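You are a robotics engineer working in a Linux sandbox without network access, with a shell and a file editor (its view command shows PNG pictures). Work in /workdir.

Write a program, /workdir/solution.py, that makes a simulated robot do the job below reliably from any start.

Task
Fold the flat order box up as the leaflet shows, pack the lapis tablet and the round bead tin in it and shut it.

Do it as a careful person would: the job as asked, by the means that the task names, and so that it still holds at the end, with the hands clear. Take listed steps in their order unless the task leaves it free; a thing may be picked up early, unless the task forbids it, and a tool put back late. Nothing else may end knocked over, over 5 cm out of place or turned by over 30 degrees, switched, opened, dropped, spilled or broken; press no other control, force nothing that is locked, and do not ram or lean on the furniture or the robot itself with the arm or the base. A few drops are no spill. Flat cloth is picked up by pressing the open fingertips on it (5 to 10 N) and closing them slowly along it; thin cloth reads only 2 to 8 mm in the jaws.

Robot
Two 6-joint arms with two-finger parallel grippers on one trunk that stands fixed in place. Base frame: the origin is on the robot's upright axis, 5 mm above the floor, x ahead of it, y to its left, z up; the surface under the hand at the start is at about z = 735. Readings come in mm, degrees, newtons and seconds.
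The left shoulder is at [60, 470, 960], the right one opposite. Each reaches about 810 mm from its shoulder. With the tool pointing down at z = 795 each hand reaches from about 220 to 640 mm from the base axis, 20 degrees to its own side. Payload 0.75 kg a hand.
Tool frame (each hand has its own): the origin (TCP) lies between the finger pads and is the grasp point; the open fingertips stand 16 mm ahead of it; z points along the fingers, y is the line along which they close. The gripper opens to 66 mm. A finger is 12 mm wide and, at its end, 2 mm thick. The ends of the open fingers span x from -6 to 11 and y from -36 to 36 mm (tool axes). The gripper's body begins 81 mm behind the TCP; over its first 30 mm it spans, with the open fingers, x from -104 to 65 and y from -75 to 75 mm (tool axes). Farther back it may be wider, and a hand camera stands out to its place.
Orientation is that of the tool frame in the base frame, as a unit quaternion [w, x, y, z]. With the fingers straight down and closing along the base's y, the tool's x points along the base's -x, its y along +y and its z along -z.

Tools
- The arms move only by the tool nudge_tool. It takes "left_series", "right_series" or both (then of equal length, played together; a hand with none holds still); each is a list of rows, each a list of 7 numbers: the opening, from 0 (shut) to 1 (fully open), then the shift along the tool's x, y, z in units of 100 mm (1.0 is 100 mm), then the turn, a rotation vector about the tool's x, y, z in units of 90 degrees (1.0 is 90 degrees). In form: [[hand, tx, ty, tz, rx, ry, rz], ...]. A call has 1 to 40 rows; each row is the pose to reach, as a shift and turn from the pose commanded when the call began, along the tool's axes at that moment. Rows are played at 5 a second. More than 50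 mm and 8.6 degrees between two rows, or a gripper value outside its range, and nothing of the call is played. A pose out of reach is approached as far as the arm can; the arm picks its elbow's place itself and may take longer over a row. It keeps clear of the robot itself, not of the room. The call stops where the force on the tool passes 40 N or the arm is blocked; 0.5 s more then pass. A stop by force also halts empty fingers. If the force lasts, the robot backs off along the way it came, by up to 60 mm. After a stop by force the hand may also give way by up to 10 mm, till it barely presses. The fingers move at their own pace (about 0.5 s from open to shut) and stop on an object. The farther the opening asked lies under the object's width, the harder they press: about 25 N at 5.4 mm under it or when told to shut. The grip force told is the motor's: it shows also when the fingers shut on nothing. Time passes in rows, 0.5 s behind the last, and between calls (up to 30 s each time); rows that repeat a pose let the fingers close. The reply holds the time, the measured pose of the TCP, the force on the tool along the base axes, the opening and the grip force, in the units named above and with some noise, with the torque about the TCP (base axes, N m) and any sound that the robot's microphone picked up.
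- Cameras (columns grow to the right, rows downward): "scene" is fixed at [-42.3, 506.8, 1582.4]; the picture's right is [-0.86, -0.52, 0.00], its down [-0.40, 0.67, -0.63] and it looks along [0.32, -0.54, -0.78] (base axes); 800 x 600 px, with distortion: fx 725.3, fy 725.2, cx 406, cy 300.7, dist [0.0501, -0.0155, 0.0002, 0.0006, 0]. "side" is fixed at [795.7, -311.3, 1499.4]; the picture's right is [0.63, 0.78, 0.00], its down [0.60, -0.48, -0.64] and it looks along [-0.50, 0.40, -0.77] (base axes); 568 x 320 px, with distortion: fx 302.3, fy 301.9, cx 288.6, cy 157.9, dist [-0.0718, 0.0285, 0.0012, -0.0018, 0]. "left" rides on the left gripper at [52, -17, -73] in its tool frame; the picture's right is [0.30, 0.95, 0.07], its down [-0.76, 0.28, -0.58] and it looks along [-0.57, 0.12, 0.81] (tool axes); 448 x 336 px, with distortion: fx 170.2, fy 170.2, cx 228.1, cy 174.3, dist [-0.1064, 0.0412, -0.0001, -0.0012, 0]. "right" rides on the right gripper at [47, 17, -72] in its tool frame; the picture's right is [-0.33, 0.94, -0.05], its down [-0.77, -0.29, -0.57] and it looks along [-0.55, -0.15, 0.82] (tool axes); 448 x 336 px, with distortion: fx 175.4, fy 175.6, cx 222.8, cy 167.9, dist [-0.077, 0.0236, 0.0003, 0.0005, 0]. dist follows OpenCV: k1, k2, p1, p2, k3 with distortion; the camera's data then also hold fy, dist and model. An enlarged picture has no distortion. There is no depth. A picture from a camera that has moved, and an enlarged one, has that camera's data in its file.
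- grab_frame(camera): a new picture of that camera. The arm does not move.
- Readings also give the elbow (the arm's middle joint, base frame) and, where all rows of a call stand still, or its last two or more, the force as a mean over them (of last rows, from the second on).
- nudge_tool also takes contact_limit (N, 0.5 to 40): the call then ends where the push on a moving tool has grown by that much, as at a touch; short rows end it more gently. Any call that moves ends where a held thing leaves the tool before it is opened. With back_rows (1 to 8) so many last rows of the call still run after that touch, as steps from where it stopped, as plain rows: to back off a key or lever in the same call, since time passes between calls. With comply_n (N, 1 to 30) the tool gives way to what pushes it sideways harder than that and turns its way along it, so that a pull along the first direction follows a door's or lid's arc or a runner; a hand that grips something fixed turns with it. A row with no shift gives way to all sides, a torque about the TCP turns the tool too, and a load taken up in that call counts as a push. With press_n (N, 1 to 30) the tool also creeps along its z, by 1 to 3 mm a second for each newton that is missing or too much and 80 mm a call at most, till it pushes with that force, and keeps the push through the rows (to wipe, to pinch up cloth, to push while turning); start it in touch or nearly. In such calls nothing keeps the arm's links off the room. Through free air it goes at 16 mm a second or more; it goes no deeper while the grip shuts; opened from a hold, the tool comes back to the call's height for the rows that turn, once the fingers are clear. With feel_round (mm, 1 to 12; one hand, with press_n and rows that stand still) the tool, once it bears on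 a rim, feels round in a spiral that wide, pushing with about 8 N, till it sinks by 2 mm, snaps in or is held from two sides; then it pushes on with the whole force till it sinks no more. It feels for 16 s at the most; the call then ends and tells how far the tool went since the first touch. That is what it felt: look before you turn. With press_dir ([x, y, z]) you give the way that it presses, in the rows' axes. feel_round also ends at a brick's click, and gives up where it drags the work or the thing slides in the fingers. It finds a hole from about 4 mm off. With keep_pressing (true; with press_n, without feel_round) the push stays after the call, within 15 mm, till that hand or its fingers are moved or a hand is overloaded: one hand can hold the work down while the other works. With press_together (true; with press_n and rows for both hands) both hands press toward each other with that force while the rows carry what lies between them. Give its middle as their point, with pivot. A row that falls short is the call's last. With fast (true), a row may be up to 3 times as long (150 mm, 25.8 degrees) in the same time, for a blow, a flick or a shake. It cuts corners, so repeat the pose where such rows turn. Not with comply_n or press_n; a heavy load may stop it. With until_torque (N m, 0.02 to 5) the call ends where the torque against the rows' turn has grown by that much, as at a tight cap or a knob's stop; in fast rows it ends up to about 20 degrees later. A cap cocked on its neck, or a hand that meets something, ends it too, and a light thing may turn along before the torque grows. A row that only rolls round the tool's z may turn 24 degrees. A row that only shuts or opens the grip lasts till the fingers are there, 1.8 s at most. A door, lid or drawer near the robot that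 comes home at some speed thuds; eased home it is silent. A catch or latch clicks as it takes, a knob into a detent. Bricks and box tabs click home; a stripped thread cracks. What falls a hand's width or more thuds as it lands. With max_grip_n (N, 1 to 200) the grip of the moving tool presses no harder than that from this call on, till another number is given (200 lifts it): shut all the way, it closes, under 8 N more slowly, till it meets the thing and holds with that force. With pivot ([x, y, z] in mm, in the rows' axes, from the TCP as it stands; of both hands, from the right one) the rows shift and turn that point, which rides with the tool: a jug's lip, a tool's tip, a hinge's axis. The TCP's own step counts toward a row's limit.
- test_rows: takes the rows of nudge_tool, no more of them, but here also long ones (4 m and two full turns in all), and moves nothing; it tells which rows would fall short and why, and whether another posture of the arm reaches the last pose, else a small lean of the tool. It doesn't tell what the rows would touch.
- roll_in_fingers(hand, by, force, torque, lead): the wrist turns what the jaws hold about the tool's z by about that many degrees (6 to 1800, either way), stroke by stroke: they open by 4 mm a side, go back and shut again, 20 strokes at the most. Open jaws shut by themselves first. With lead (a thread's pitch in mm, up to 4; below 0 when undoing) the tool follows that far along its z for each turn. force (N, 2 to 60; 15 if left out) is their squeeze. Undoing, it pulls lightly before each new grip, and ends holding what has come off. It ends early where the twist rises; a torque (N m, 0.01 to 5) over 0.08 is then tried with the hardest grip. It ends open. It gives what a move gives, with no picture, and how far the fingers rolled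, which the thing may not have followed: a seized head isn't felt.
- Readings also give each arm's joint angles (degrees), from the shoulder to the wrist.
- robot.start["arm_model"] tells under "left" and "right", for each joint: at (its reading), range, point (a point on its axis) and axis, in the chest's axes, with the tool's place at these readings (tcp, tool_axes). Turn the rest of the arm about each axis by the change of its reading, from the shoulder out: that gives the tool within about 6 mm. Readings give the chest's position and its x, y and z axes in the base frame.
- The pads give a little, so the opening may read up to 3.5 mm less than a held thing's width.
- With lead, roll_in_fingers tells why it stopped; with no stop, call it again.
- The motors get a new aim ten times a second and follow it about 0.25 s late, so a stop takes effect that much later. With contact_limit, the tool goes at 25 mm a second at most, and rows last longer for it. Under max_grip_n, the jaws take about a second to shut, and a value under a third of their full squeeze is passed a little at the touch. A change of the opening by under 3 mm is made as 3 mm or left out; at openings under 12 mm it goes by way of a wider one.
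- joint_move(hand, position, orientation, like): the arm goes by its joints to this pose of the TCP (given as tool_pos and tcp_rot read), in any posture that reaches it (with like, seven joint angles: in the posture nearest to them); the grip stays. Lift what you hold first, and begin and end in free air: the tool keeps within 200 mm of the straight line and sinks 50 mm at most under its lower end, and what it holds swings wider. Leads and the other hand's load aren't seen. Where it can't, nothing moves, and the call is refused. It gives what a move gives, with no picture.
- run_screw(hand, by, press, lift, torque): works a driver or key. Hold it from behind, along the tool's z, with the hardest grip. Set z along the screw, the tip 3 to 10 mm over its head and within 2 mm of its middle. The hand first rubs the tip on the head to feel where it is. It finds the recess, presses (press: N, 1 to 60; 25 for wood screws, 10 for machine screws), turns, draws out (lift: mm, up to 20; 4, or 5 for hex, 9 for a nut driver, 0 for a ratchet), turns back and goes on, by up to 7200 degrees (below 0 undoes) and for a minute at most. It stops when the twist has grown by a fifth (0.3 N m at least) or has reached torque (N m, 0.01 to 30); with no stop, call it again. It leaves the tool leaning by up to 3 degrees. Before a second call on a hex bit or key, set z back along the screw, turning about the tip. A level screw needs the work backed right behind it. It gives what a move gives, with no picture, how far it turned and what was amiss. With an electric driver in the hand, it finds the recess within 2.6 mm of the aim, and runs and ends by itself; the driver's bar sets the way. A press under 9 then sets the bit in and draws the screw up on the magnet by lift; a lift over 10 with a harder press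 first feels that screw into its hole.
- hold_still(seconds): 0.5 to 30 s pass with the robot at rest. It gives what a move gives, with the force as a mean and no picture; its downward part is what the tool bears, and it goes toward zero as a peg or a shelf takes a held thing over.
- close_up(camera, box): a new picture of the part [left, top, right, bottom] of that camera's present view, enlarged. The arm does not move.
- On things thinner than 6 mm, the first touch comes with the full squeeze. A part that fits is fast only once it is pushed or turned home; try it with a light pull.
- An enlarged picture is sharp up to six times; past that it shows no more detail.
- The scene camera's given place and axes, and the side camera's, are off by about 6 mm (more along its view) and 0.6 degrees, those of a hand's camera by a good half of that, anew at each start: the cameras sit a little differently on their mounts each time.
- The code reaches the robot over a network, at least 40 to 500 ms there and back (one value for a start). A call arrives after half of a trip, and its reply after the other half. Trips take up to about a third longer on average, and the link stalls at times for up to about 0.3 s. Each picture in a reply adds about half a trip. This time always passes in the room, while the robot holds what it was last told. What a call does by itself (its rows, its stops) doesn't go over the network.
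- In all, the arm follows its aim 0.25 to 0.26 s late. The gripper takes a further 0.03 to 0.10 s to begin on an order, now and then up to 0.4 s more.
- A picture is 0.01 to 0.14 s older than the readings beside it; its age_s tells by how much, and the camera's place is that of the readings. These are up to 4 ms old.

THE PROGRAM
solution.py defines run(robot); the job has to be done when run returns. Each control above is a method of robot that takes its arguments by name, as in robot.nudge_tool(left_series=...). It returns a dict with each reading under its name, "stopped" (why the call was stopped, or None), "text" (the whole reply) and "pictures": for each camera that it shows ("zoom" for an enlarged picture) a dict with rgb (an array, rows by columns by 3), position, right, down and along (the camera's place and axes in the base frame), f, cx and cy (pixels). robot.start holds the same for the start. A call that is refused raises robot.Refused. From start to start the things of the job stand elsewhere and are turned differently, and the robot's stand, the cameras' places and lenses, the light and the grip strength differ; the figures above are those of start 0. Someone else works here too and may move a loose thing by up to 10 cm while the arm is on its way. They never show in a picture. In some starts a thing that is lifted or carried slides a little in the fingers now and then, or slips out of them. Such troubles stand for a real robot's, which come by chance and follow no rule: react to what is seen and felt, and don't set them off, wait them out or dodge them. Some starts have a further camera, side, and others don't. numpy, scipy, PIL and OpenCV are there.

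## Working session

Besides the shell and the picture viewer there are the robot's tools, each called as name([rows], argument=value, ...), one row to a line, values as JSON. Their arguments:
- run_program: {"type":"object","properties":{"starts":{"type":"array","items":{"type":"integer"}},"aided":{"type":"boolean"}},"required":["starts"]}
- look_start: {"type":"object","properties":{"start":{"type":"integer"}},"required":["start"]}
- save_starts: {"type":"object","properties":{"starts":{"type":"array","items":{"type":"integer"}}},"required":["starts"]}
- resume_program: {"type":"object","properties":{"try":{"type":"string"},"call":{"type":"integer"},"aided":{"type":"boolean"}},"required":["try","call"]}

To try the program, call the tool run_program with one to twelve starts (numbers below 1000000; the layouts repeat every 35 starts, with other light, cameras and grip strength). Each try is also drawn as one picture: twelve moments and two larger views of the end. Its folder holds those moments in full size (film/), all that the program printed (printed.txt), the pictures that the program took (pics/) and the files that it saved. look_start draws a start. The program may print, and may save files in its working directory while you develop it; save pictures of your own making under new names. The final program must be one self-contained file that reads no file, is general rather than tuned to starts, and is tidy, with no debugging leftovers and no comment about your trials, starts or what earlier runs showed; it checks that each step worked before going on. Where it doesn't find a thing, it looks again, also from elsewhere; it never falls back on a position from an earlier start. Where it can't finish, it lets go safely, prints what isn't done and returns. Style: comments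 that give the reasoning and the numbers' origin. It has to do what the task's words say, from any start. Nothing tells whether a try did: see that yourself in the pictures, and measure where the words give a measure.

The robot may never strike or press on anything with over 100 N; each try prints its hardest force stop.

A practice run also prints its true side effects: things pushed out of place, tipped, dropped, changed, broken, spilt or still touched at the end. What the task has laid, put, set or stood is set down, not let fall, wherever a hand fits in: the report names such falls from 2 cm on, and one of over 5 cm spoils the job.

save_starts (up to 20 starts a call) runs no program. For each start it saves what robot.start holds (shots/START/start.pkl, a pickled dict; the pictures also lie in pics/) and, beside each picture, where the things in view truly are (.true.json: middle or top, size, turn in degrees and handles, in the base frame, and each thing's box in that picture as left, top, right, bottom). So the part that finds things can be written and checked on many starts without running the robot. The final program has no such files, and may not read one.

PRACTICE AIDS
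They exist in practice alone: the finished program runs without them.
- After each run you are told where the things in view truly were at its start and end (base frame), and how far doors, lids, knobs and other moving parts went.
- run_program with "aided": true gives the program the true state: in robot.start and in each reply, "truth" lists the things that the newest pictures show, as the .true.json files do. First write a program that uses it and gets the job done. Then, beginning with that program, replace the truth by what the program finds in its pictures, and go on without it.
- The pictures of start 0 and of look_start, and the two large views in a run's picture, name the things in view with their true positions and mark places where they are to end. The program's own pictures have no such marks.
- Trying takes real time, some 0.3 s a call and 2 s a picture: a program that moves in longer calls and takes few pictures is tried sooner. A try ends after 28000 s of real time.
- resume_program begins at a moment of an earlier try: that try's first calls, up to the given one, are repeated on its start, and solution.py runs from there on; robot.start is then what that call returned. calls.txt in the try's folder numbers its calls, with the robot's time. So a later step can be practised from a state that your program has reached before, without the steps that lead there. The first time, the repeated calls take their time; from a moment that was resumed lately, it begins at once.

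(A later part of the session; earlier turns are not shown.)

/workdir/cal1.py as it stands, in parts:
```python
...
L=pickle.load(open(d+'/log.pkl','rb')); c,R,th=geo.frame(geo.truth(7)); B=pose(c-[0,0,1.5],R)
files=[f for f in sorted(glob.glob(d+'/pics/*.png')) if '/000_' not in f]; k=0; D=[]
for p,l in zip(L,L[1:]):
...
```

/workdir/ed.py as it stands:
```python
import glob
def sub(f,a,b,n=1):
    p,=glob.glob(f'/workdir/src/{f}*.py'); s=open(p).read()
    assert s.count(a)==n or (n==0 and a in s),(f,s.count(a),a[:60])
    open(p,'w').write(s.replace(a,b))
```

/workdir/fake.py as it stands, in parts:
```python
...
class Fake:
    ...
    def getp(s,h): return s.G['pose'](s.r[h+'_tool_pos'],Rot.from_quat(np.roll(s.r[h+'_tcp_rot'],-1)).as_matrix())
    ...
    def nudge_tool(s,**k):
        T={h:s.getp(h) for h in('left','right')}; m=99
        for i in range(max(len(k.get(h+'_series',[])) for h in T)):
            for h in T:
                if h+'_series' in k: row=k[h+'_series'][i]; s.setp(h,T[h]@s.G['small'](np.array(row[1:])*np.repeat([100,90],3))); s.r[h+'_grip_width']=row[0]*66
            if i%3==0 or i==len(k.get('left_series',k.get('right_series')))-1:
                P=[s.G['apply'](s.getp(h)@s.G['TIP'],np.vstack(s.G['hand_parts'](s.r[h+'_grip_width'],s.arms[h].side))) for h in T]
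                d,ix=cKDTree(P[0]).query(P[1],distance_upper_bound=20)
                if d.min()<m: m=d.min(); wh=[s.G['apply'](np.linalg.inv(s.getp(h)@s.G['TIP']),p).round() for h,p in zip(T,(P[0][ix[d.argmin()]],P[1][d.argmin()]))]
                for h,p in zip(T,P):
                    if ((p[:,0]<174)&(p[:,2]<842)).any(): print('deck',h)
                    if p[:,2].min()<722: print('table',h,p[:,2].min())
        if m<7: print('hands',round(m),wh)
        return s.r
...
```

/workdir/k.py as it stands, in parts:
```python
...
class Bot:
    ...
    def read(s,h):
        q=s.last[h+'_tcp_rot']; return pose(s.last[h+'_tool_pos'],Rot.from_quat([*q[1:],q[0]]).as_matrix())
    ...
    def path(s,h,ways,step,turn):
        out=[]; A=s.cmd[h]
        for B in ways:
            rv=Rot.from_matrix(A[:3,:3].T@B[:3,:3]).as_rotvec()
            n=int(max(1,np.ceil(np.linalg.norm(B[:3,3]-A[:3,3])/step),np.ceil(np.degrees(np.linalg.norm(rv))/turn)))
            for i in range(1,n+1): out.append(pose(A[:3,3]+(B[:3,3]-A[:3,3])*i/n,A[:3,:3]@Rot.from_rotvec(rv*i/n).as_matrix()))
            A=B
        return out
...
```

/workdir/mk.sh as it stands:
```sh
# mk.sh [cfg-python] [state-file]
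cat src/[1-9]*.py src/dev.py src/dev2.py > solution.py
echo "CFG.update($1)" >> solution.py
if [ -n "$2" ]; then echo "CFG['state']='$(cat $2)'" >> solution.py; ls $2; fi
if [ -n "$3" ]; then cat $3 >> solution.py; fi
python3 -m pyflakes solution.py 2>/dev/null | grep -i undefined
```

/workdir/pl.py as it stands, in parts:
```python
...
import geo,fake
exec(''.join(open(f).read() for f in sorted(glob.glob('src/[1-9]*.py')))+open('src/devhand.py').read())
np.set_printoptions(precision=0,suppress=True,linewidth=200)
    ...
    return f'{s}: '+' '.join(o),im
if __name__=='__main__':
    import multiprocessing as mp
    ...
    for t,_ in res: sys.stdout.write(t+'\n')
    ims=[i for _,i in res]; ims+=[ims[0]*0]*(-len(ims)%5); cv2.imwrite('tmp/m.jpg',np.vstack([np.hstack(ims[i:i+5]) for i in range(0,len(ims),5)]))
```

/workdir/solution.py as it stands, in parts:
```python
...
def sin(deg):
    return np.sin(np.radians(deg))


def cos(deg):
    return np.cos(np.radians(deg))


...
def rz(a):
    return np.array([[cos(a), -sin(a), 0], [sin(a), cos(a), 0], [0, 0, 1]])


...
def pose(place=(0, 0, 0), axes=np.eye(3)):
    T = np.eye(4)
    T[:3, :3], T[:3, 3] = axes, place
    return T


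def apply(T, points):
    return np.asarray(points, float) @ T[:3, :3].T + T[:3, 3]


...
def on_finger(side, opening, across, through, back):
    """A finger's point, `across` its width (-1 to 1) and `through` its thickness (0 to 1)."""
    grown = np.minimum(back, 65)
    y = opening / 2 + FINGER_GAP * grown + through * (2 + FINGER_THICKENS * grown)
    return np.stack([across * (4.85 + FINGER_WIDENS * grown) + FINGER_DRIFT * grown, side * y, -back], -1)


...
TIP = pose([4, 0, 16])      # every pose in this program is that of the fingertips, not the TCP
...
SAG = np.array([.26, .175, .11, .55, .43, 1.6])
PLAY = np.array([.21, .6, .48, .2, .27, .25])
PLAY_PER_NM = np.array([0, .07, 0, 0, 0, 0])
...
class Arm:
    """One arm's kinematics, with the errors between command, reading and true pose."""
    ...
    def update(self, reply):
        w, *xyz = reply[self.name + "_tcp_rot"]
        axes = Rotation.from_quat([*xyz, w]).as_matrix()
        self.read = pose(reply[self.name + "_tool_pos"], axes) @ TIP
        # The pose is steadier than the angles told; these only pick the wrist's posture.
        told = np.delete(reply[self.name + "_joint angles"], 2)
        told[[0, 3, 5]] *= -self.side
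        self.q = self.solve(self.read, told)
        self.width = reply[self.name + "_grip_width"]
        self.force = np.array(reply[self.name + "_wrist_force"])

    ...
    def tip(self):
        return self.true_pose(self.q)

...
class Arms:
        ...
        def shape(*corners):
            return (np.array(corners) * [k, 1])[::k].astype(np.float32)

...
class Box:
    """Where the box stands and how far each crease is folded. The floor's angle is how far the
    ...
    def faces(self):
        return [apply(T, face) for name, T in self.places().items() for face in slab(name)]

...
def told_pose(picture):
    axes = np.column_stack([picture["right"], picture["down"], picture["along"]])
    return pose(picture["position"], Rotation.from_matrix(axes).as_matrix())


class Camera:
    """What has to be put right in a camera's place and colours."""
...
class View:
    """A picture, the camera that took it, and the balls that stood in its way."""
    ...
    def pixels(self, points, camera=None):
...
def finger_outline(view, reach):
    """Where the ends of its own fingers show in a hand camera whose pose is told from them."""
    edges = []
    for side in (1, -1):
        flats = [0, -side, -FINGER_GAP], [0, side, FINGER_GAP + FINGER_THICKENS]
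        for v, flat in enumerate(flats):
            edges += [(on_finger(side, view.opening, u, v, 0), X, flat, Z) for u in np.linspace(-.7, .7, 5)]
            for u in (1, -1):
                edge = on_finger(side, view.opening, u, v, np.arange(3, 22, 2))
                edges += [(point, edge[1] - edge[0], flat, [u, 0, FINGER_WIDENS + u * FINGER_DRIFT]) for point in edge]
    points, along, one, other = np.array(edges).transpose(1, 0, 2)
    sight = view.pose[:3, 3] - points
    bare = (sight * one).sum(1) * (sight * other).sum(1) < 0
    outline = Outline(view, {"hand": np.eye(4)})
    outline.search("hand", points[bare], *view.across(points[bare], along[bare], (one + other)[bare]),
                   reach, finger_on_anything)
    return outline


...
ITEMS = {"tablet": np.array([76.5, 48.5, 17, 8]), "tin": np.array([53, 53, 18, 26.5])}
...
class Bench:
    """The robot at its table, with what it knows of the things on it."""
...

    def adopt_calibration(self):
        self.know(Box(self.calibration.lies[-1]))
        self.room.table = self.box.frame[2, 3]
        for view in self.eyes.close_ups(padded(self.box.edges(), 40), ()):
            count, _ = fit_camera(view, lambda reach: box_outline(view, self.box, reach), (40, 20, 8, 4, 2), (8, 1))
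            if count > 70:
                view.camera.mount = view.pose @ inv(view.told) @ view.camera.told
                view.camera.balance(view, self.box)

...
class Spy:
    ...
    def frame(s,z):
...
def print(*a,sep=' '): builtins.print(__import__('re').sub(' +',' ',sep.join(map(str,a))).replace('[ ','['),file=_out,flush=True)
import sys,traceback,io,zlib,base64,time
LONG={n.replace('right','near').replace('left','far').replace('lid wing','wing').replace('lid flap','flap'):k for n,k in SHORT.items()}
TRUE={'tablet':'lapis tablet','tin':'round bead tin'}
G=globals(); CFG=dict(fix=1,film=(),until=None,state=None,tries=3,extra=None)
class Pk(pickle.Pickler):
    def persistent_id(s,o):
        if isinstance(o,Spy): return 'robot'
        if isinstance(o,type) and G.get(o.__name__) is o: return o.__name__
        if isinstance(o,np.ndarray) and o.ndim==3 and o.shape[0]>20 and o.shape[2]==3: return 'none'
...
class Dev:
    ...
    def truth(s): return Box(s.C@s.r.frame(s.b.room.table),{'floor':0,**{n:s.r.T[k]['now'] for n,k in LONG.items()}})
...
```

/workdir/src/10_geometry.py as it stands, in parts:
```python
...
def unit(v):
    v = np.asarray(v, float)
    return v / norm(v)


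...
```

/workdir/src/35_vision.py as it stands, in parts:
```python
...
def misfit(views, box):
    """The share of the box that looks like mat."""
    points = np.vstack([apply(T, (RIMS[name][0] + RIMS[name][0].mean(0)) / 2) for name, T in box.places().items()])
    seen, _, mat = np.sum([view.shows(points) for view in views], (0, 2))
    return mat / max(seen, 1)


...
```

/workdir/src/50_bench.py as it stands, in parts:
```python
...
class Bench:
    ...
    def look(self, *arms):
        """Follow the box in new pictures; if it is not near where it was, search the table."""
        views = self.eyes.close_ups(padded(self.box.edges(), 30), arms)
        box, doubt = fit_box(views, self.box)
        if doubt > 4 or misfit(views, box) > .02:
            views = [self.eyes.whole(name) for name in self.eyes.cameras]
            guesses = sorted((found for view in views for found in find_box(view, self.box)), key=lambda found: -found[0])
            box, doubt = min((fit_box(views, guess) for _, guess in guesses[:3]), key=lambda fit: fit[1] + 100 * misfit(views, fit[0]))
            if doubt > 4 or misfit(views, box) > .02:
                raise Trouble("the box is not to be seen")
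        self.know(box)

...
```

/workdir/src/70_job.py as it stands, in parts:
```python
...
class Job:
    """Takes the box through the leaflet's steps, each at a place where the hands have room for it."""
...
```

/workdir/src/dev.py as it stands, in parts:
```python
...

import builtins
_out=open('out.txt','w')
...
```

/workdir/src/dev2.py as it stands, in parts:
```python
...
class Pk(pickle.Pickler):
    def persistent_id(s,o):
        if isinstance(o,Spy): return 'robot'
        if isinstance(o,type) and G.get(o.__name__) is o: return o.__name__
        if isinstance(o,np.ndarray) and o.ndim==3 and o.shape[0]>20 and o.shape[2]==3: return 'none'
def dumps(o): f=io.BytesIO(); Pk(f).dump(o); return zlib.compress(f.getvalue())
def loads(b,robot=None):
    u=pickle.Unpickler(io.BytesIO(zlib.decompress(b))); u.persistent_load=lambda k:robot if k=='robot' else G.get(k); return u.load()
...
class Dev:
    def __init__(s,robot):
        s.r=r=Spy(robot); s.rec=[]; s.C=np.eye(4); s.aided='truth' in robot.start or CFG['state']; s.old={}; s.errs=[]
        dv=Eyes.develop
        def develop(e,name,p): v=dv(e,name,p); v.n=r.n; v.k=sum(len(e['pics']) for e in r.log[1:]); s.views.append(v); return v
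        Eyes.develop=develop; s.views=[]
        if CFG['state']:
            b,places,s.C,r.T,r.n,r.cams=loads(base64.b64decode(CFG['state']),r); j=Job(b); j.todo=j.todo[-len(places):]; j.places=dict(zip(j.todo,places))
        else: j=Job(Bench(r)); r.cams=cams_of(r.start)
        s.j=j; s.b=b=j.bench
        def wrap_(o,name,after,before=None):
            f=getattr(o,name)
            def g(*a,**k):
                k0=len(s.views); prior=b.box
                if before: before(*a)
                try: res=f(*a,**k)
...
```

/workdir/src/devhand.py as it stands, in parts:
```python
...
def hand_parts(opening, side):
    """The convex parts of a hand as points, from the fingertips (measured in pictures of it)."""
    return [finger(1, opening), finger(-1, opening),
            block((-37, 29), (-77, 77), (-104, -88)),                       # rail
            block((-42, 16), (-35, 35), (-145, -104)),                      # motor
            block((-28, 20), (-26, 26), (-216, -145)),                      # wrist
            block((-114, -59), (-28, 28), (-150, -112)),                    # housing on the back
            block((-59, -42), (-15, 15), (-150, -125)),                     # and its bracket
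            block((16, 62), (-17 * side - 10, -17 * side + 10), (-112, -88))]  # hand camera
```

run_program(starts=[7,17], aided=true)

```text
start 7: the program ran to its end; ended at 13 s after 8 calls; force stops 0; side effects: none; picture: runs/057_start7/film.png
truly, at the start (base frame, mm): flat order box middle [391.0, -75.0, 736.0], turned 173.0 degrees; lapis tablet middle [486.0, 283.0, 742.0], turned 86.0 degrees; flat order box inside top [390.0, -76.0, 737.0], turned 173.0 degrees; round bead tin middle [370.0, 200.0, 743.0], turned 9.0 degrees; flat order box inner wall middle [410.0, 79.0, 736.0], turned to 0.0 degrees (shut 90.0, open 0.0); flat order box wall top middle [407.0, 52.0, 736.0], turned to -0.0 degrees (shut 90.0, open 0.0); flat order box front wall middle [403.0, 25.0, 736.0], turned to -0.0 degrees (shut 90.0, open 0.0); flat order box right front ear middle [299.0, 40.0, 736.0], turned to -0.0 degrees (shut 90.0, open 0.0); flat order box right back ear middle [273.0, -161.0, 736.0], turned to 0.0 degrees (shut 90.0, open 0.0); flat order box back wall middle [378.0, -175.0, 736.0], turned to -0.0 degrees (shut 90.0, open 0.0); flat order box right side middle [286.0, -61.0, 736.0], turned to -0.0 degrees (shut 90.0, open 0.0); flat order box left front ear middle [508.0, 14.0, 736.0], turned to -0.0 degrees (shut 90.0, open 0.0); flat order box right lid wing middle [271.0, -260.0, 736.0], turned to 0.0 degrees (shut 90.0, open 0.0); flat order box lid middle [366.0, -269.0, 736.0], turned to 0.0 degrees (shut 90.0, open 0.0); flat order box left back ear middle [483.0, -187.0, 736.0], turned to 0.0 degrees (shut 90.0, open 0.0); flat order box left side middle [495.0, -88.0, 736.0], turned to -0.0 degrees (shut 90.0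, open 0.0)
truly, at the end (base frame, mm): flat order box middle [391.0, -75.0, 736.0], turned 173.0 degrees; lapis tablet middle [486.0, 283.0, 742.0], turned 86.0 degrees; flat order box inside top [390.0, -76.0, 737.0], turned 173.0 degrees; round bead tin middle [370.0, 200.0, 743.0], turned 9.0 degrees; flat order box lid flap middle [354.0, -360.0, 736.0], turned to 0.0 degrees (shut 90.0, open 0.0); flat order box lid middle [366.0, -269.0, 736.0], turned to 0.0 degrees (shut 90.0, open 0.0); flat order box right lid wing middle [271.0, -260.0, 736.0], turned to 0.0 degrees (shut 90.0, open 0.0); flat order box left lid wing middle [460.0, -284.0, 736.0], turned to 0.0 degrees (shut 90.0, open 0.0); flat order box back wall middle [378.0, -175.0, 736.0], turned to -0.0 degrees (shut 90.0, open 0.0); flat order box inner wall middle [410.0, 79.0, 736.0], turned to 0.0 degrees (shut 90.0, open 0.0); flat order box right back ear middle [273.0, -161.0, 736.0], turned to 0.0 degrees (shut 90.0, open 0.0); flat order box wall top middle [407.0, 52.0, 736.0], turned to -0.0 degrees (shut 90.0, open 0.0); flat order box front wall middle [403.0, 25.0, 736.0], turned to -0.0 degrees (shut 90.0, open 0.0); flat order box left back ear middle [483.0, -187.0, 736.0], turned to 0.0 degrees (shut 90.0, open 0.0); flat order box right front ear middle [299.0, 40.0, 736.0], turned to -0.0 degrees (shut 90.0, open 0.0); flat order box left front ear middle [508.0, 14.0, 736.0], turned to -0.0 degrees (shut 90.0, open 0.0)
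truly, parts that move: flat order box inner wall turns from 90 (shut) to 0 (open) degrees: 0 at the start, 0 to 0 on the way, 0 at the end; flat order box wall top turns from 90 (shut) to 0 (open) degrees: -0 at the start, -0 to -0 on the way, -0 at the end; flat order box front wall turns from 90 (shut) to 0 (open) degrees: -0 at the start, -0 to -0 on the way, -0 at the end; flat order box right front ear turns from 90 (shut) to 0 (open) degrees: -0 at the start, -0 to -0 on the way, -0 at the end; flat order box right back ear turns from 90 (shut) to 0 (open) degrees: 0 at the start, 0 to 0 on the way, 0 at the end; flat order box back wall turns from 90 (shut) to 0 (open) degrees: -0 at the start, -0 to -0 on the way, -0 at the end; flat order box right side turns from 90 (shut) to 0 (open) degrees: -0 at the start, -0 to -0 on the way, -0 at the end; flat order box left front ear turns from 90 (shut) to 0 (open) degrees: -0 at the start, -0 to -0 on the way, -0 at the end

start 17: the program ran to its end; ended at 14 s after 8 calls; force stops 0; side effects: none; picture: runs/057_start17/film.png
truly, at the start (base frame, mm): flat order box middle [386.0, -225.0, 747.0], turned -151.0 degrees; lapis tablet middle [599.0, 21.0, 753.0], turned -34.0 degrees; flat order box inside top [387.0, -226.0, 748.0], turned -151.0 degrees; round bead tin middle [411.0, 29.0, 754.0], turned -127.0 degrees; flat order box inner wall middle [312.0, -89.0, 747.0], turned to 0.0 degrees (shut 90.0, open 0.0); flat order box left front ear middle [429.0, -84.0, 747.0], turned to -0.0 degrees (shut 90.0, open 0.0); flat order box wall top middle [325.0, -112.0, 747.0], turned to -0.0 degrees (shut 90.0, open 0.0); flat order box front wall middle [338.0, -136.0, 747.0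], turned to -0.0 degrees (shut 90.0, open 0.0); flat order box right back ear middle [342.0, -363.0, 747.0], turned to 0.0 degrees (shut 90.0, open 0.0); flat order box back wall middle [434.0, -313.0, 747.0], turned to -0.0 degrees (shut 90.0, open 0.0); flat order box right side middle [293.0, -276.0, 747.0], turned to -0.0 degrees (shut 90.0, open 0.0); flat order box right lid wing middle [398.0, -445.0, 747.0], turned to 0.0 degrees (shut 90.0, open 0.0); flat order box lid middle [480.0, -397.0, 747.0], turned to 0.0 degrees (shut 90.0, open 0.0); flat order box left back ear middle [527.0, -262.0, 747.0], turned to 0.0 degrees (shut 90.0, open 0.0); flat order box left side middle [479.0, -174.0, 747.0], turned to -0.0 degrees (shut 90.0, open 0.0); flat order box left lid wing middle [565.0, -354.0, 747.0], turned to 0.0 degrees (shut 90.0, open 0.0)
truly, at the end (base frame, mm): flat order box middle [386.0, -225.0, 747.0], turned -151.0 degrees; lapis tablet middle [599.0, 21.0, 753.0], turned -34.0 degrees; flat order box inside top [387.0, -226.0, 748.0], turned -151.0 degrees; round bead tin middle [411.0, 29.0, 754.0], turned -127.0 degrees; flat order box right back ear middle [342.0, -363.0, 747.0], turned to 0.0 degrees (shut 90.0, open 0.0); flat order box back wall middle [434.0, -313.0, 747.0], turned to -0.0 degrees (shut 90.0, open 0.0); flat order box right side middle [293.0, -276.0, 747.0], turned to -0.0 degrees (shut 90.0, open 0.0); flat order box right lid wing middle [398.0, -445.0, 747.0], turned to 0.0 degrees (shut 90.0, open 0.0); flat order box lid middle [480.0, -397.0, 747.0], turned to 0.0 degrees (shut 90.0, open 0.0); flat order box left back ear middle [527.0, -262.0, 747.0], turned to 0.0 degrees (shut 90.0, open 0.0); flat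 order box left side middle [479.0, -174.0, 747.0], turned to -0.0 degrees (shut 90.0, open 0.0); flat order box left lid wing middle [565.0, -354.0, 747.0], turned to 0.0 degrees (shut 90.0, open 0.0); flat order box front wall middle [338.0, -136.0, 747.0], turned to -0.0 degrees (shut 90.0, open 0.0); flat order box right front ear middle [244.0, -186.0, 747.0], turned to -0.0 degrees (shut 90.0, open 0.0); flat order box lid flap middle [524.0, -477.0, 747.0], turned to 0.0 degrees (shut 90.0, open 0.0); flat order box wall top middle [325.0, -112.0, 747.0], turned to -0.0 degrees (shut 90.0, open 0.0)
truly, parts that move: flat order box inner wall turns from 90 (shut) to 0 (open) degrees: 0 at the start, 0 to 0 on the way, 0 at the end; flat order box left front ear turns from 90 (shut) to 0 (open) degrees: -0 at the start, -0 to -0 on the way, -0 at the end; flat order box wall top turns from 90 (shut) to 0 (open) degrees: -0 at the start, -0 to -0 on the way, -0 at the end; flat order box front wall turns from 90 (shut) to 0 (open) degrees: -0 at the start, -0 to -0 on the way, -0 at the end; flat order box right back ear turns from 90 (shut) to 0 (open) degrees: 0 at the start, 0 to 0 on the way, 0 at the end; flat order box back wall turns from 90 (shut) to 0 (open) degrees: -0 at the start, -0 to -0 on the way, -0 at the end; flat order box right side turns from 90 (shut) to 0 (open) degrees: -0 at the start, -0 to -0 on the way, -0 at the end; flat order box right lid wing turns from 90 (shut) to 0 (open) degrees: 0 at the start, 0 to 0 on the way, 0 at the end
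```

```bash
cd /workdir; tail -n 60 runs/057*/out.txt
```

```text
==> runs/057_start17/out.txt <==
8 EXC: 
 outline = outline_within(reach)
 File "solution.py", line 923, in <lambda>
 count, covariance = fit_camera(view, lambda reach: finger_outline(view, reach), (14, 8, 4, 2), (3, .35))
 File "solution.py", line 715, in finger_outline
 edges += [(on_finger(side, view.opening, u, v, 0), X, flat, Z) for u in np.linspace(-.7, .7, 5)]
AttributeError: 'View' object has no attribute 'opening'

end 14 s cpu 1

==> runs/057_start7/out.txt <==
8 EXC: 
 outline = outline_within(reach)
 File "solution.py", line 923, in <lambda>
 count, covariance = fit_camera(view, lambda reach: finger_outline(view, reach), (14, 8, 4, 2), (3, .35))
 File "solution.py", line 715, in finger_outline
 edges += [(on_finger(side, view.opening, u, v, 0), X, flat, Z) for u in np.linspace(-.7, .7, 5)]
AttributeError: 'View' object has no attribute 'opening'

end 13 s cpu 1
```

```bash
cd /workdir && export OMP_NUM_THREADS=1 OPENBLAS_NUM_THREADS=1 && python3 - <<'E'
from ed import *
sub('35','view.opening','OPEN',2)
sub('35','Where the ends of its own fingers show','Where the ends of its own open fingers show')
E
cat > dry.py <<'E'
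# dry run of solution.py with drawn pictures: catches python errors
import sys,numpy as np,cv2,fake,geo,time
n=int(sys.argv[1]); G={'__name__':'sol'}; exec(compile(open('solution.py').read(),'solution.py','exec'),G); globals().update({k:v for k,v in G.items() if k not in('print','__name__','G')})
SAG[:]=0;PLAY[:]=0;PLAY_PER_NM[:]=0
T=geo.truth(n); c,R,th=geo.frame(T); W=dict(box=Box(pose(c-1.5*Z,R)),held=None); z=c[2]-1.5
IT={k:pose([*T[t]['centre'][:2],z],rz(T[t]['yaw'])) for k,t in(('tablet','lapis tablet'),('tin','round bead tin'))}
know=Bench.know
def k2(b,box):
    know(b,box)
    if sys._getframe(1).f_code.co_name not in('look','measure','adopt_calibration'): W['box']=box
Bench.know=k2
class F(fake.Fake):
    def nudge_tool(s,**k):
        r=fake.Fake.nudge_tool(s,**k); tip=s.getp('left')@TIP; w=k['left_series'][-1][0]*66 if 'left_series' in k else None
        if W['held']: IT[W['held'][0]]=tip@W['held'][1]
        if w is not None:
            W['held']=None
            for m,Fm in IT.items():
                if norm((Fm-tip)[:3,3])<12 and 25<w<ITEMS[m][1]: W['held']=m,inv(tip)@Fm; r['left_grip_width']=ITEMS[m][1]-1
        return r
    def grab_frame(s,camera,box=None):
        p=dict(s.start['pictures'][camera]); P=told_pose(p); H,Wd=p['rgb'].shape[:2]
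        if camera in s.arms: P=s.getp(camera)@s.mount[camera]; p.update(position=P[:3,3],right=P[:3,0],down=P[:3,1],along=P[:3,2])
        if box: k=min(640/(box[2]-box[0]),640/(box[3]-box[1])); p.update(f=p['f']*k,fy=p['f']*k,cx=(p['cx']-box[0])*k,cy=(p['cy']-box[1])*k,dist=None); Wd,H=int((box[2]-box[0])*k),int((box[3]-box[1])*k)
        p['rgb']=im=np.full((H,Wd,3),120,np.uint8); v=View(Camera('x',p,None),p,None)
        def poly(q,col):
            q=np.vstack([np.linspace(a,b,12) for a,b in zip(q,np.roll(q,-1,0))]); cv2.fillPoly(im,[np.int32(v.pixels(q)*16)],col,cv2.LINE_AA,4)
        poly([[180,-800,z],[900,-800,z],[900,520,z],[180,520,z]],(70,110,95)); poly([[680,c[1]-100,z],[680,c[1]+100,z],[740,c[1]+100,z+270],[740,c[1]-100,z+270]],(230,)*3); poly([[680,c[1]-100,z],[680,c[1]+100,z],[820,c[1]+100,z],[820,c[1]-100,z]],(230,)*3)
        for f in W['box'].faces(): poly(f,(186,160,134))
        for m,Fm in IT.items():
            sz=ITEMS[m]; d=np.array([[cos(a),sin(a)] for a in range(5,360,30)]); o=d*sz[3]+np.sign(d)*(sz[:2]/2-sz[3])
            for h in(0,8,17): poly(apply(Fm,np.c_[o,[h]*len(o)]),(50,50,130))
        if camera in s.arms:
            for sd in(1,-1): cv2.fillConvexPoly(im,cv2.convexHull(np.int32(16*v.pixels(apply(s.getp(camera)@TIP,[on_finger(sd,s.r[camera+'_grip_width'],a,b,d) for a in(1,-1) for b in(0,1) for d in(0,50)])))),(30,)*3,cv2.LINE_AA,4)
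        s.np+=1
        return {'pictures':{'zoom' if box else camera:p},'text':''}
    close_up=grab_frame
f=F(n); f.np=0; exec(open('src/devhand.py').read(),G); f.G=G; f.arms={h:Arm(h,f.start) for h in('left','right')}; f.mount={h:inv(f.getp(h))@told_pose(f.start['pictures'][h]) for h in f.arms}; f.r['pictures']={}
if 'CFG' in G: G['CFG'].update(state=None,extra=None,film=()); del f.start['truth']
G['run'](f); print('pictures',f.np)
if 'CFG' in G: print(open('out.txt').read().replace('\n',' | '))
E
bash mk.sh; time python3 dry.py 7
```

```text
pictures 33
40 survey: True2f0f23234101110002  | 76 EXC:  |  if before: before(*a) |  File "solution.py", line 1990, in save |  open(f"st_{w.name.replace(' ','_')}_{r.n}.b64",'wb').write(base64.b64encode(dumps((b,[j.places[x] for x in j.todo],s.C,r.T,r.n,r.cams)))) |  File "solution.py", line 1934, in dumps |  def dumps(o): f=io.BytesIO(); Pk(f).dump(o); return zlib.compress(f.getvalue()) | AttributeError: Can't get local object 'Dev.__init__.<locals>.wrap_.<locals>.g' |  | end 0 s cpu 20 | 
real	0m19.871s
user	0m19.654s
sys	0m0.204s
```

```bash
cd /workdir && export OMP_NUM_THREADS=1 OPENBLAS_NUM_THREADS=1 && python3 - <<'E'
s=open('/workdir/src/dev2.py').read()
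s=s.replace("        if isinstance(o,Spy): return 'robot'\n","        if isinstance(o,Spy): return 'robot'\n        if getattr(o,'__name__','')=='g': return 'none'\n")
s=s.replace("r); j=Job(b); j.todo","r); b.__dict__={k:v for k,v in b.__dict__.items() if v is not None}; j=Job(b); j.todo")
open('/workdir/src/dev2.py','w').write(s)
E
bash mk.sh; time python3 dry.py 17
```

```text
pictures 79
40 survey: True0f1f53121221120101  | 149 TROUBLE the tablet keeps getting away: rake rake rake rake rake rake rake rake  | end 0 s cpu 32 | 
real	0m32.418s
user	0m31.918s
sys	0m0.474s
```

```bash
cd /workdir && export OMP_NUM_THREADS=1 OPENBLAS_NUM_THREADS=1 && python3 - <<'E'
s=open('/workdir/dry.py').read()
s=s.replace("class F(","rk=Bench.rake\ndef r2(b,i): IT[i.name][:2,3]+=75*unit((b.left.shoulder-i.frame[:3,3])[:2]); rk(b,i)\nBench.rake=r2\nclass F(")
open('/workdir/dry.py','w').write(s)
E
time python3 dry.py 17
```

```text
pictures 235
40 survey: True0f1f53121221120101  | 83 -: rake  |  far side=85 | 119 Ls: to[351 -183]29  |  near side=86 | 147 Rs:  |  near back ear=86 | 178 Rb:  |  far back ear=86 | 209 Lb:  |  near front ear=86 | 249 Rf: to[411 11]0  |  far front ear=86 | 276 Lf:  | front wall: the box is not to be seen |  front wall=92 | 381 F:  |  back wall=4 | 406 Bk:  |  far wing=56 | 433 Lw:  |  near wing=55 | 473 Rw: to[404 112]0  |  flap=88 | 500 Fl:  | 523 tablet:  | 545 tin:  |  lid=90 | 579 Lid:  | end 0 s cpu 53 | 
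real	0m53.158s
user	0m52.865s
sys	0m0.272s
```

```bash
cd /workdir && export OMP_NUM_THREADS=1 OPENBLAS_NUM_THREADS=1 && python3 - <<'E'
from ed import *
sub('50','''        if doubt > 4 or misfit(views, box) > .02:
            views = [''','''        if doubt > 3:       # the arms hide most of its outline
            box = self.box
        if misfit(views, box) > .02:
            views = [''')
E
bash mk.sh
```

```text
(no output)
```

run_program(starts=[7,17], aided=true)

```text
start 7: the program ran to its end; ended at 952 s after 721 calls; force stops 1, the hardest at 40 N; side effects: none; picture: runs/058_start7/film.png
truly, at the start (base frame, mm): flat order box middle [391.0, -75.0, 736.0], turned 173.0 degrees; lapis tablet middle [486.0, 283.0, 742.0], turned 86.0 degrees; flat order box inside top [390.0, -76.0, 737.0], turned 173.0 degrees; round bead tin middle [370.0, 200.0, 743.0], turned 9.0 degrees; flat order box inner wall middle [410.0, 79.0, 736.0], turned to 0.0 degrees (shut 90.0, open 0.0); flat order box wall top middle [407.0, 52.0, 736.0], turned to -0.0 degrees (shut 90.0, open 0.0); flat order box front wall middle [403.0, 25.0, 736.0], turned to -0.0 degrees (shut 90.0, open 0.0); flat order box right front ear middle [299.0, 40.0, 736.0], turned to -0.0 degrees (shut 90.0, open 0.0); flat order box right back ear middle [273.0, -161.0, 736.0], turned to 0.0 degrees (shut 90.0, open 0.0); flat order box back wall middle [378.0, -175.0, 736.0], turned to -0.0 degrees (shut 90.0, open 0.0); flat order box right side middle [286.0, -61.0, 736.0], turned to -0.0 degrees (shut 90.0, open 0.0); flat order box left front ear middle [508.0, 14.0, 736.0], turned to -0.0 degrees (shut 90.0, open 0.0); flat order box right lid wing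 middle [271.0, -260.0, 736.0], turned to 0.0 degrees (shut 90.0, open 0.0); flat order box lid middle [366.0, -269.0, 736.0], turned to 0.0 degrees (shut 90.0, open 0.0); flat order box left back ear middle [483.0, -187.0, 736.0], turned to 0.0 degrees (shut 90.0, open 0.0); flat order box left side middle [495.0, -88.0, 736.0], turned to -0.0 degrees (shut 90.0, open 0.0)
truly, at the end (base frame, mm): flat order box middle [408.0, 110.0, 736.0], turned -166.0 degrees; lapis tablet middle [381.0, 103.0, 745.0], turned 103.0 degrees; flat order box inside top [409.0, 108.0, 737.0], turned -166.0 degrees; round bead tin middle [447.0, 115.0, 746.0], turned 23.0 degrees; flat order box wall top middle [391.0, 181.0, 784.0], turned to 79.3 degrees (shut 90.0, open 0.0); flat order box front wall middle [390.0, 184.0, 760.0], turned to 89.5 degrees (shut 90.0, open 0.0); flat order box inner wall middle [392.0, 178.0, 761.0], turned to 99.6 degrees (shut 90.0, open 0.0); flat order box right side middle [329.0, 91.0, 760.0], turned to 89.2 degrees (shut 90.0, open 0.0); flat order box right lid wing middle [351.0, -54.0, 819.0], turned to 23.0 degrees (shut 90.0, open 0.0); flat order box left side middle [488.0, 129.0, 760.0], turned to 89.5 degrees (shut 90.0, open 0.0); flat order box lid flap middle [446.0, -47.0, 887.0], turned to 87.0 degrees (shut 90.0, open 0.0); flat order box lid middle [444.0, -37.0, 813.0], turned to 53.1 degrees (shut 90.0, open 0.0); flat order box right back ear middle [372.0, 24.0, 760.0], turned to 85.4 degrees (shut 90.0, open 0.0); flat order box left back ear middle [479.0, 50.0, 760.0], turned to 86.9 degrees (shut 90.0, open 0.0); flat order box back wall middle [432.0, 13.0, 742.0], turned to 13.9 degrees (shut 90.0, open 0.0); flat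 order box left lid wing middle [522.0, -3.0, 823.0], turned to 68.9 degrees (shut 90.0, open 0.0)
truly, parts that move: flat order box inner wall turns from 90 (shut) to 0 (open) degrees: 0 at the start, 0 to 110.4 on the way, 99.6 at the end; flat order box wall top turns from 90 (shut) to 0 (open) degrees: -0 at the start, -0 to 86.7 on the way, 79.3 at the end; flat order box front wall turns from 90 (shut) to 0 (open) degrees: -0 at the start, -0 to 90.6 on the way, 89.5 at the end; flat order box right front ear turns from 90 (shut) to 0 (open) degrees: -0 at the start, -0 to 168.2 on the way, 89.6 at the end; flat order box right back ear turns from 90 (shut) to 0 (open) degrees: 0 at the start, 0 to 171 on the way, 85.4 at the end; flat order box back wall turns from 90 (shut) to 0 (open) degrees: -0 at the start, -1.2 to 90.7 on the way, 13.9 at the end; flat order box right side turns from 90 (shut) to 0 (open) degrees: -0 at the start, -0 to 129.5 on the way, 89.2 at the end; flat order box left front ear turns from 90 (shut) to 0 (open) degrees: -0 at the start, -7.9 to 164.4 on the way, 89.6 at the end

start 17: the program ran to its end; ended at 420 s after 272 calls; force stops 0; side effects: none; picture: runs/058_start17/film.png
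truly, at the start (base frame, mm): flat order box middle [386.0, -225.0, 747.0], turned -151.0 degrees; lapis tablet middle [599.0, 21.0, 753.0], turned -34.0 degrees; flat order box inside top [387.0, -226.0, 748.0], turned -151.0 degrees; round bead tin middle [411.0, 29.0, 754.0], turned -127.0 degrees; flat order box inner wall middle [312.0, -89.0, 747.0], turned to 0.0 degrees (shut 90.0, open 0.0); flat order box left front ear middle [429.0, -84.0, 747.0], turned to -0.0 degrees (shut 90.0, open 0.0); flat order box wall top middle [325.0, -112.0, 747.0], turned to -0.0 degrees (shut 90.0, open 0.0); flat order box front wall middle [338.0, -136.0, 747.0], turned to -0.0 degrees (shut 90.0, open 0.0); flat order box right back ear middle [342.0, -363.0, 747.0], turned to 0.0 degrees (shut 90.0, open 0.0); flat order box back wall middle [434.0, -313.0, 747.0], turned to -0.0 degrees (shut 90.0, open 0.0); flat order box right side middle [293.0, -276.0, 747.0], turned to -0.0 degrees (shut 90.0, open 0.0); flat order box right lid wing middle [398.0, -445.0, 747.0], turned to 0.0 degrees (shut 90.0, open 0.0); flat order box lid middle [480.0, -397.0, 747.0], turned to 0.0 degrees (shut 90.0, open 0.0); flat order box left back ear middle [527.0, -262.0, 747.0], turned to 0.0 degrees (shut 90.0, open 0.0); flat order box left side middle [479.0, -174.0, 747.0], turned to -0.0 degrees (shut 90.0, open 0.0); flat order box left lid wing middle [565.0, -354.0, 747.0], turned to 0.0 degrees (shut 90.0, open 0.0)
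truly, at the end (base frame, mm): flat order box middle [454.0, 24.0, 747.0], turned -160.0 degrees; lapis tablet middle [556.0, 225.0, 753.0], turned -89.0 degrees; flat order box inside top [455.0, 22.0, 748.0], turned -160.0 degrees; round bead tin middle [316.0, 253.0, 754.0], turned 172.0 degrees; flat order box right lid wing middle [432.0, -196.0, 747.0], turned to 0.0 degrees (shut 90.0, open 0.0); flat order box inner wall middle [402.0, 170.0, 747.0], turned to 0.0 degrees (shut 90.0, open 0.0); flat order box wall top middle [411.0, 144.0, 747.0], turned to -0.0 degrees (shut 90.0, open 0.0); flat order box right back ear middle [389.0, -106.0, 747.0], turned to 0.0 degrees (shut 90.0, open 0.0); flat order box front wall middle [420.0, 118.0, 747.0], turned to 0.1 degrees (shut 90.0, open 0.0); flat order box lid flap middle [552.0, -247.0, 747.0], turned to 0.0 degrees (shut 90.0, open 0.0); flat order box left front ear middle [503.0, 150.0, 770.0], turned to 0.0 degrees (shut 90.0, open 0.0); flat order box right front ear middle [320.0, 84.0, 747.0], turned to -0.0 degrees (shut 90.0, open 0.0); flat order box lid middle [521.0, -161.0, 747.0], turned to 0.0 degrees (shut 90.0, open 0.0); flat order box back wall middle [489.0, -71.0, 747.0], turned to -0.0 degrees (shut 90.0, open 0.0); flat order box right side middle [355.0, -12.0, 747.0], turned to 0.9 degrees (shut 90.0, open 0.0); flat order box left side middle [538.0, 54.0, 770.0], turned to 73.5 degrees (shut 90.0, open 0.0)
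truly, parts that move: flat order box inner wall turns from 90 (shut) to 0 (open) degrees: 0 at the start, 0 to 0 on the way, 0 at the end; flat order box left front ear turns from 90 (shut) to 0 (open) degrees: -0 at the start, -0 to -0 on the way, 0 at the end; flat order box wall top turns from 90 (shut) to 0 (open) degrees: -0 at the start, -0 to -0 on the way, -0 at the end; flat order box front wall turns from 90 (shut) to 0 (open) degrees: -0 at the start, -0 to 0.1 on the way, 0.1 at the end; flat order box right back ear turns from 90 (shut) to 0 (open) degrees: 0 at the start, 0 to 0 on the way, 0 at the end; flat order box back wall turns from 90 (shut) to 0 (open) degrees: -0 at the start, -0 to -0 on the way, -0 at the end; flat order box right side turns from 90 (shut) to 0 (open) degrees: -0 at the start, -0 to 0.9 on the way, 0.9 at the end; flat order box right lid wing turns from 90 (shut) to 0 (open) degrees: 0 at the start, 0 to 0 on the way, 0 at the end
```

```bash
cd /workdir; tail -n 60 runs/058*/out.txt
```

```text
==> runs/058_start17/out.txt <==
40 survey: cal[-6 -5 0]z-1 tab[0 2]2 tin[1 1] True0f0f21100333232031 cal[-4 -3 0]z1 tab[-1 2]-2 tin[-1 0] 
90 -: tin[0 1] tin[1 1] tab[0 -1]-1 rake tab[1 0]-1 tab[0 1]1 
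132 Ls: Ls74 to[376 -187]28 m76/74 
181 Rs FAILED: to[420 11]0 m-6/1 
211 Rs FAILED: m-11/1 
240 Rs FAILED: m-6/0 
268 Rs FAILED: m-5/1 
272 TROUBLE the near side does not come right: 
end 420 s cpu 28

==> runs/058_start7/out.txt <==
40 survey: cal[-5 1 1]z-4 tab[-3 2]6 tin[0 1] True0f0f11121111200011 cal[-3 0 0]z-1 tab[0 3]-2 tin[0 -1] 
83 -: tin[1 0] tin[1 0] tab[2 1]2 tab[1 2]2 
 # 101 stopped in row 15 (left hand): the force on the tool passed its limit at 40 N (the readings are from after the stop); the commande
far side: a hand was stopped
135 Ls: Ls82 m82/82 
185 Rs: Rs76 to[415 13]-0 m73/76 
214 Rb: Rb86 m88/86 
248 Lb: Lb87 m88/87 
280 Rf: Rf89 m90/89 
313 Lf: Lf85 m86/85 
 # 343 stopped in row 5 (left hand): the held thing left the tool; the commanded pose is now the measured one
 # 362 heard: click, click
376 F: Rs89 Ls92 Lf90 Lb84 F90 T79 I100 m96/90 e3
407 Bk: Lb87 Bk9 Lid-3 m8/9 
456 Lw: Lid0 Lw50 to[407 111]-1 m54/50 e3
487 Rw: Rw48 m48/48 e4
515 Fl: Bk13 Fl86 m88/86 e4
555 tablet: to[400 113]15 tab[1 1]2 tab[0 1]0 
 # 570 heard: thud|stopped in row 1 (left hand): the held thing left the tool; the commanded pose is now the measured one
594 tin: tin[0 1] tin[1 0] tin[0 1] tin[1 1] 
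LOOK FAILED
632 look err [-24.1 -15.9 -7.4]
636 Lid FAILED: Bk44 Lid41 Rw15 Lw69 Fl80 m-18/41 e29
LOOK FAILED
LOOK FAILED
665 look err [-6. 17.9 -4.5]
LOOK FAILED
LOOK FAILED
690 look err [-4.8 7.4 0.9]
LOOK FAILED
LOOK FAILED
715 look err [-2.5 4.9 1. ]
lid: the hands have no room
lid: the hands have no room
lid: the hands have no room
721 TROUBLE the lid does not come right: Bk14 Lid53 Rw23 Fl87 to[412 100]20 to[406 109]14 to[400 115]15 e19
end 952 s cpu 62
```

```bash
cd /workdir && ls runs/058_start7/*.b64 runs/058_start17/*.b64 | sed 's/.*st_//' | tr '\n' ' '; cat > lg.py <<'E'
import pickle,sys,glob,numpy as np
d=sorted(glob.glob('runs/'+sys.argv[1]+'*'))[-1]
for e in pickle.load(open(d+'/log.pkl','rb')):
    if int(sys.argv[2])<=e['n']<=int(sys.argv[3]) and 'left_tool_pos' in e: print(e['n'],round(e['time_s']),*[f"{h[0]}{np.round(e[h+'_tool_pos']).astype(int).tolist()}F{np.round(e[h+'_wrist_force']).astype(int).tolist()}w{e[h+'_grip_width']:.0f}".replace(' ','') for h in('left','right') if len(sys.argv)<5 or h[0] in sys.argv[4]])
E
python3 lg.py 058_start17 150 178; python3 lg.py 058_start7 96 112
```

```text
far_side_91.b64 near_side_137.b64 back_wall_379.b64 far_back_ear_219.b64 far_front_ear_285.b64 far_side_84.b64 far_wing_412.b64 flap_492.b64 front_wall_318.b64 lid_600.b64 near_back_ear_190.b64 near_front_ear_253.b64 near_side_140.b64 near_wing_461.b64 tablet_520.b64 tin_560.b64 150 219 l[324,341,923]F[6,-1,-2]w66 r[512,-23,839]F[-1,0,-3]w30
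151 222 l[324,341,923]F[5,-2,-1]w66 r[326,-333,928]F[5,2,-1]w66
155 227 l[438,43,826]F[-7,5,1]w0 r[325,-334,928]F[4,2,-1]w66
159 229 l[439,42,788]F[-5,5,3]w0 r[325,-334,928]F[5,1,-1]w66
160 231 l[439,41,762]F[8,-2,23]w0 r[325,-334,928]F[4,2,-1]w66
161 234 l[438,41,762]F[8,-2,23]w0 r[320,-30,838]F[-3,-5,1]w66
165 237 l[438,41,762]F[8,-2,24]w0 r[320,-32,778]F[2,1,2]w66
166 238 l[438,41,762]F[7,-2,23]w0 r[323,-30,779]F[-2,-3,-1]w66
167 238 l[438,41,762]F[8,-2,24]w0 r[322,-30,779]F[3,4,-5]w66
168 239 l[438,41,762]F[7,-2,25]w0 r[320,-30,780]F[3,5,-3]w66
169 240 l[438,41,762]F[8,-1,24]w0 r[321,-30,779]F[-4,-4,2]w66
170 244 l[440,43,762]F[7,2,25]w0 r[366,-36,805]F[0,0,-3]w66
171 246 l[440,43,762]F[6,1,25]w0 r[318,-32,780]F[1,0,2]w66
172 248 l[440,43,762]F[8,0,26]w0 r[346,-30,794]F[-1,1,-4]w54
173 257 l[440,43,762]F[6,1,27]w0 r[386,-37,791]F[-4,-5,1]w22
174 260 l[440,43,762]F[6,2,27]w0 r[386,-37,791]F[-3,-4,2]w22
175 262 l[440,43,762]F[6,2,27]w0 r[344,-28,839]F[0,0,-4]w50
97 129 l[388,-57,760]F[2,-4,25]w0 r[494,-114,770]F[-6,-4,2]w66
98 130 l[388,-57,760]F[3,-4,24]w0 r[491,-117,765]F[8,4,-3]w66
99 131 l[388,-57,760]F[3,-4,24]w0 r[494,-114,769]F[0,0,-4]w66
100 132 l[388,-57,760]F[4,-4,24]w0 r[493,-115,768]F[5,4,-2]w66
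101 135 l[386,-58,762]F[0,-1,0]w0 r[480,-118,762]F[-3,-2,1]w66
102 136 l[385,-58,792]F[6,-8,-3]w0 r[480,-118,762]F[-3,-2,1]w66
103 140 l[324,338,913]F[5,-3,-1]w66 r[480,-118,762]F[-3,0,1]w66
104 141 l[325,336,926]F[0,0,-5]w66 r[480,-118,762]F[-2,-1,1]w66
105 142 l[325,336,926]F[0,1,-4]w66 r[479,-119,796]F[4,1,-4]w66
106 145 l[325,336,926]F[0,1,-4]w66 r[322,-339,908]F[5,2,0]w66
107 146 l[325,336,926]F[0,0,-5]w66 r[322,-343,923]F[1,1,-4]w66
108 150 l[391,-56,796]F[-5,8,4]w0 r[321,-343,924]F[0,0,-5]w66
112 152 l[383,-56,787]F[1,-1,0]w0 r[321,-343,924]F[1,1,-5]w66
```

```bash
cd /workdir && cat > rec.py <<'E'
# offline access to the look records of a run
import glob,pickle,sys,os
os.chdir('/workdir')
exec(''.join(open(f).read() for f in sorted(glob.glob('src/[1-9]*.py')))+open('src/dev.py').read().split('import builtins')[0]+open('src/dev2.py').read())
def records(run,kinds=None,lo=0,hi=9999):
    d=sorted(glob.glob('runs/'+run+'*'))[-1] if not os.path.isdir('runs/'+run) else 'runs/'+run
    R,total=pickle.load(open(d+'/rec.pkl','rb')); pics=sorted(glob.glob(d+'/pics/*.png'),key=lambda p:int(os.path.basename(p).split('_')[0]))[-total:]
    for b in R:
        kind,args,views,prior,truth,T,seen,C=loads(b)
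        if (kinds and kind not in kinds) or not views or not lo<=views[-1].n<=hi: continue
        for v in views: v.file=pics[v.k-1]; v.raw=cv2.imread(v.file); v.rgb=cv2.GaussianBlur(v.raw[...,::-1].astype(np.float32),(0,0),.7)+8; assert (v.size==v.raw.shape[1::-1]).all()
        yield kind,args,views,prior,truth,T,C
def draw(v,boxes,w=480):
    k=w/v.size[0]; im=cv2.resize(v.raw,None,fx=k,fy=k,interpolation=cv2.INTER_AREA if k<1 else cv2.INTER_CUBIC)
    for b,c in zip(boxes,((0,0,255),(0,255,0),(255,0,0))):
        for f in b.faces()[1::2]: cv2.polylines(im,[np.int32((v.pixels(np.vstack([np.linspace(p,q,6) for p,q in zip(f,np.roll(f,-1,0))]))+.5)*k*16-8)],True,c,1,cv2.LINE_AA,4)
    cv2.putText(im,str(v.n),(3,15),0,.5,(0,255,255),1); return im
def sheet(ims,cols):
    h=max(i.shape[0] for i in ims); w=max(i.shape[1] for i in ims); h=min(h,w); ims=[np.pad(i[:h],((0,h-i[:h].shape[0]),(0,w-i.shape[1]),(0,0))) for i in ims]; ims+=[ims[0]*0]*(-len(ims)%cols)
    cv2.imwrite('tmp/m.jpg',np.vstack([np.hstack(ims[i:i+cols]) for i in range(0,len(ims),cols)]))
if __name__=='__main__':
    a=sys.argv; sheet([draw(v,[t or p] if len(a)>6 else [],int(a[5])) for k,_,V,p,t,*_ in records(a[1],None,int(a[2]),int(a[3])) for v in V],int(a[4]))
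E
python3 rec.py 058_start17 162 181 3 480 1
```

```text
(no output)
```

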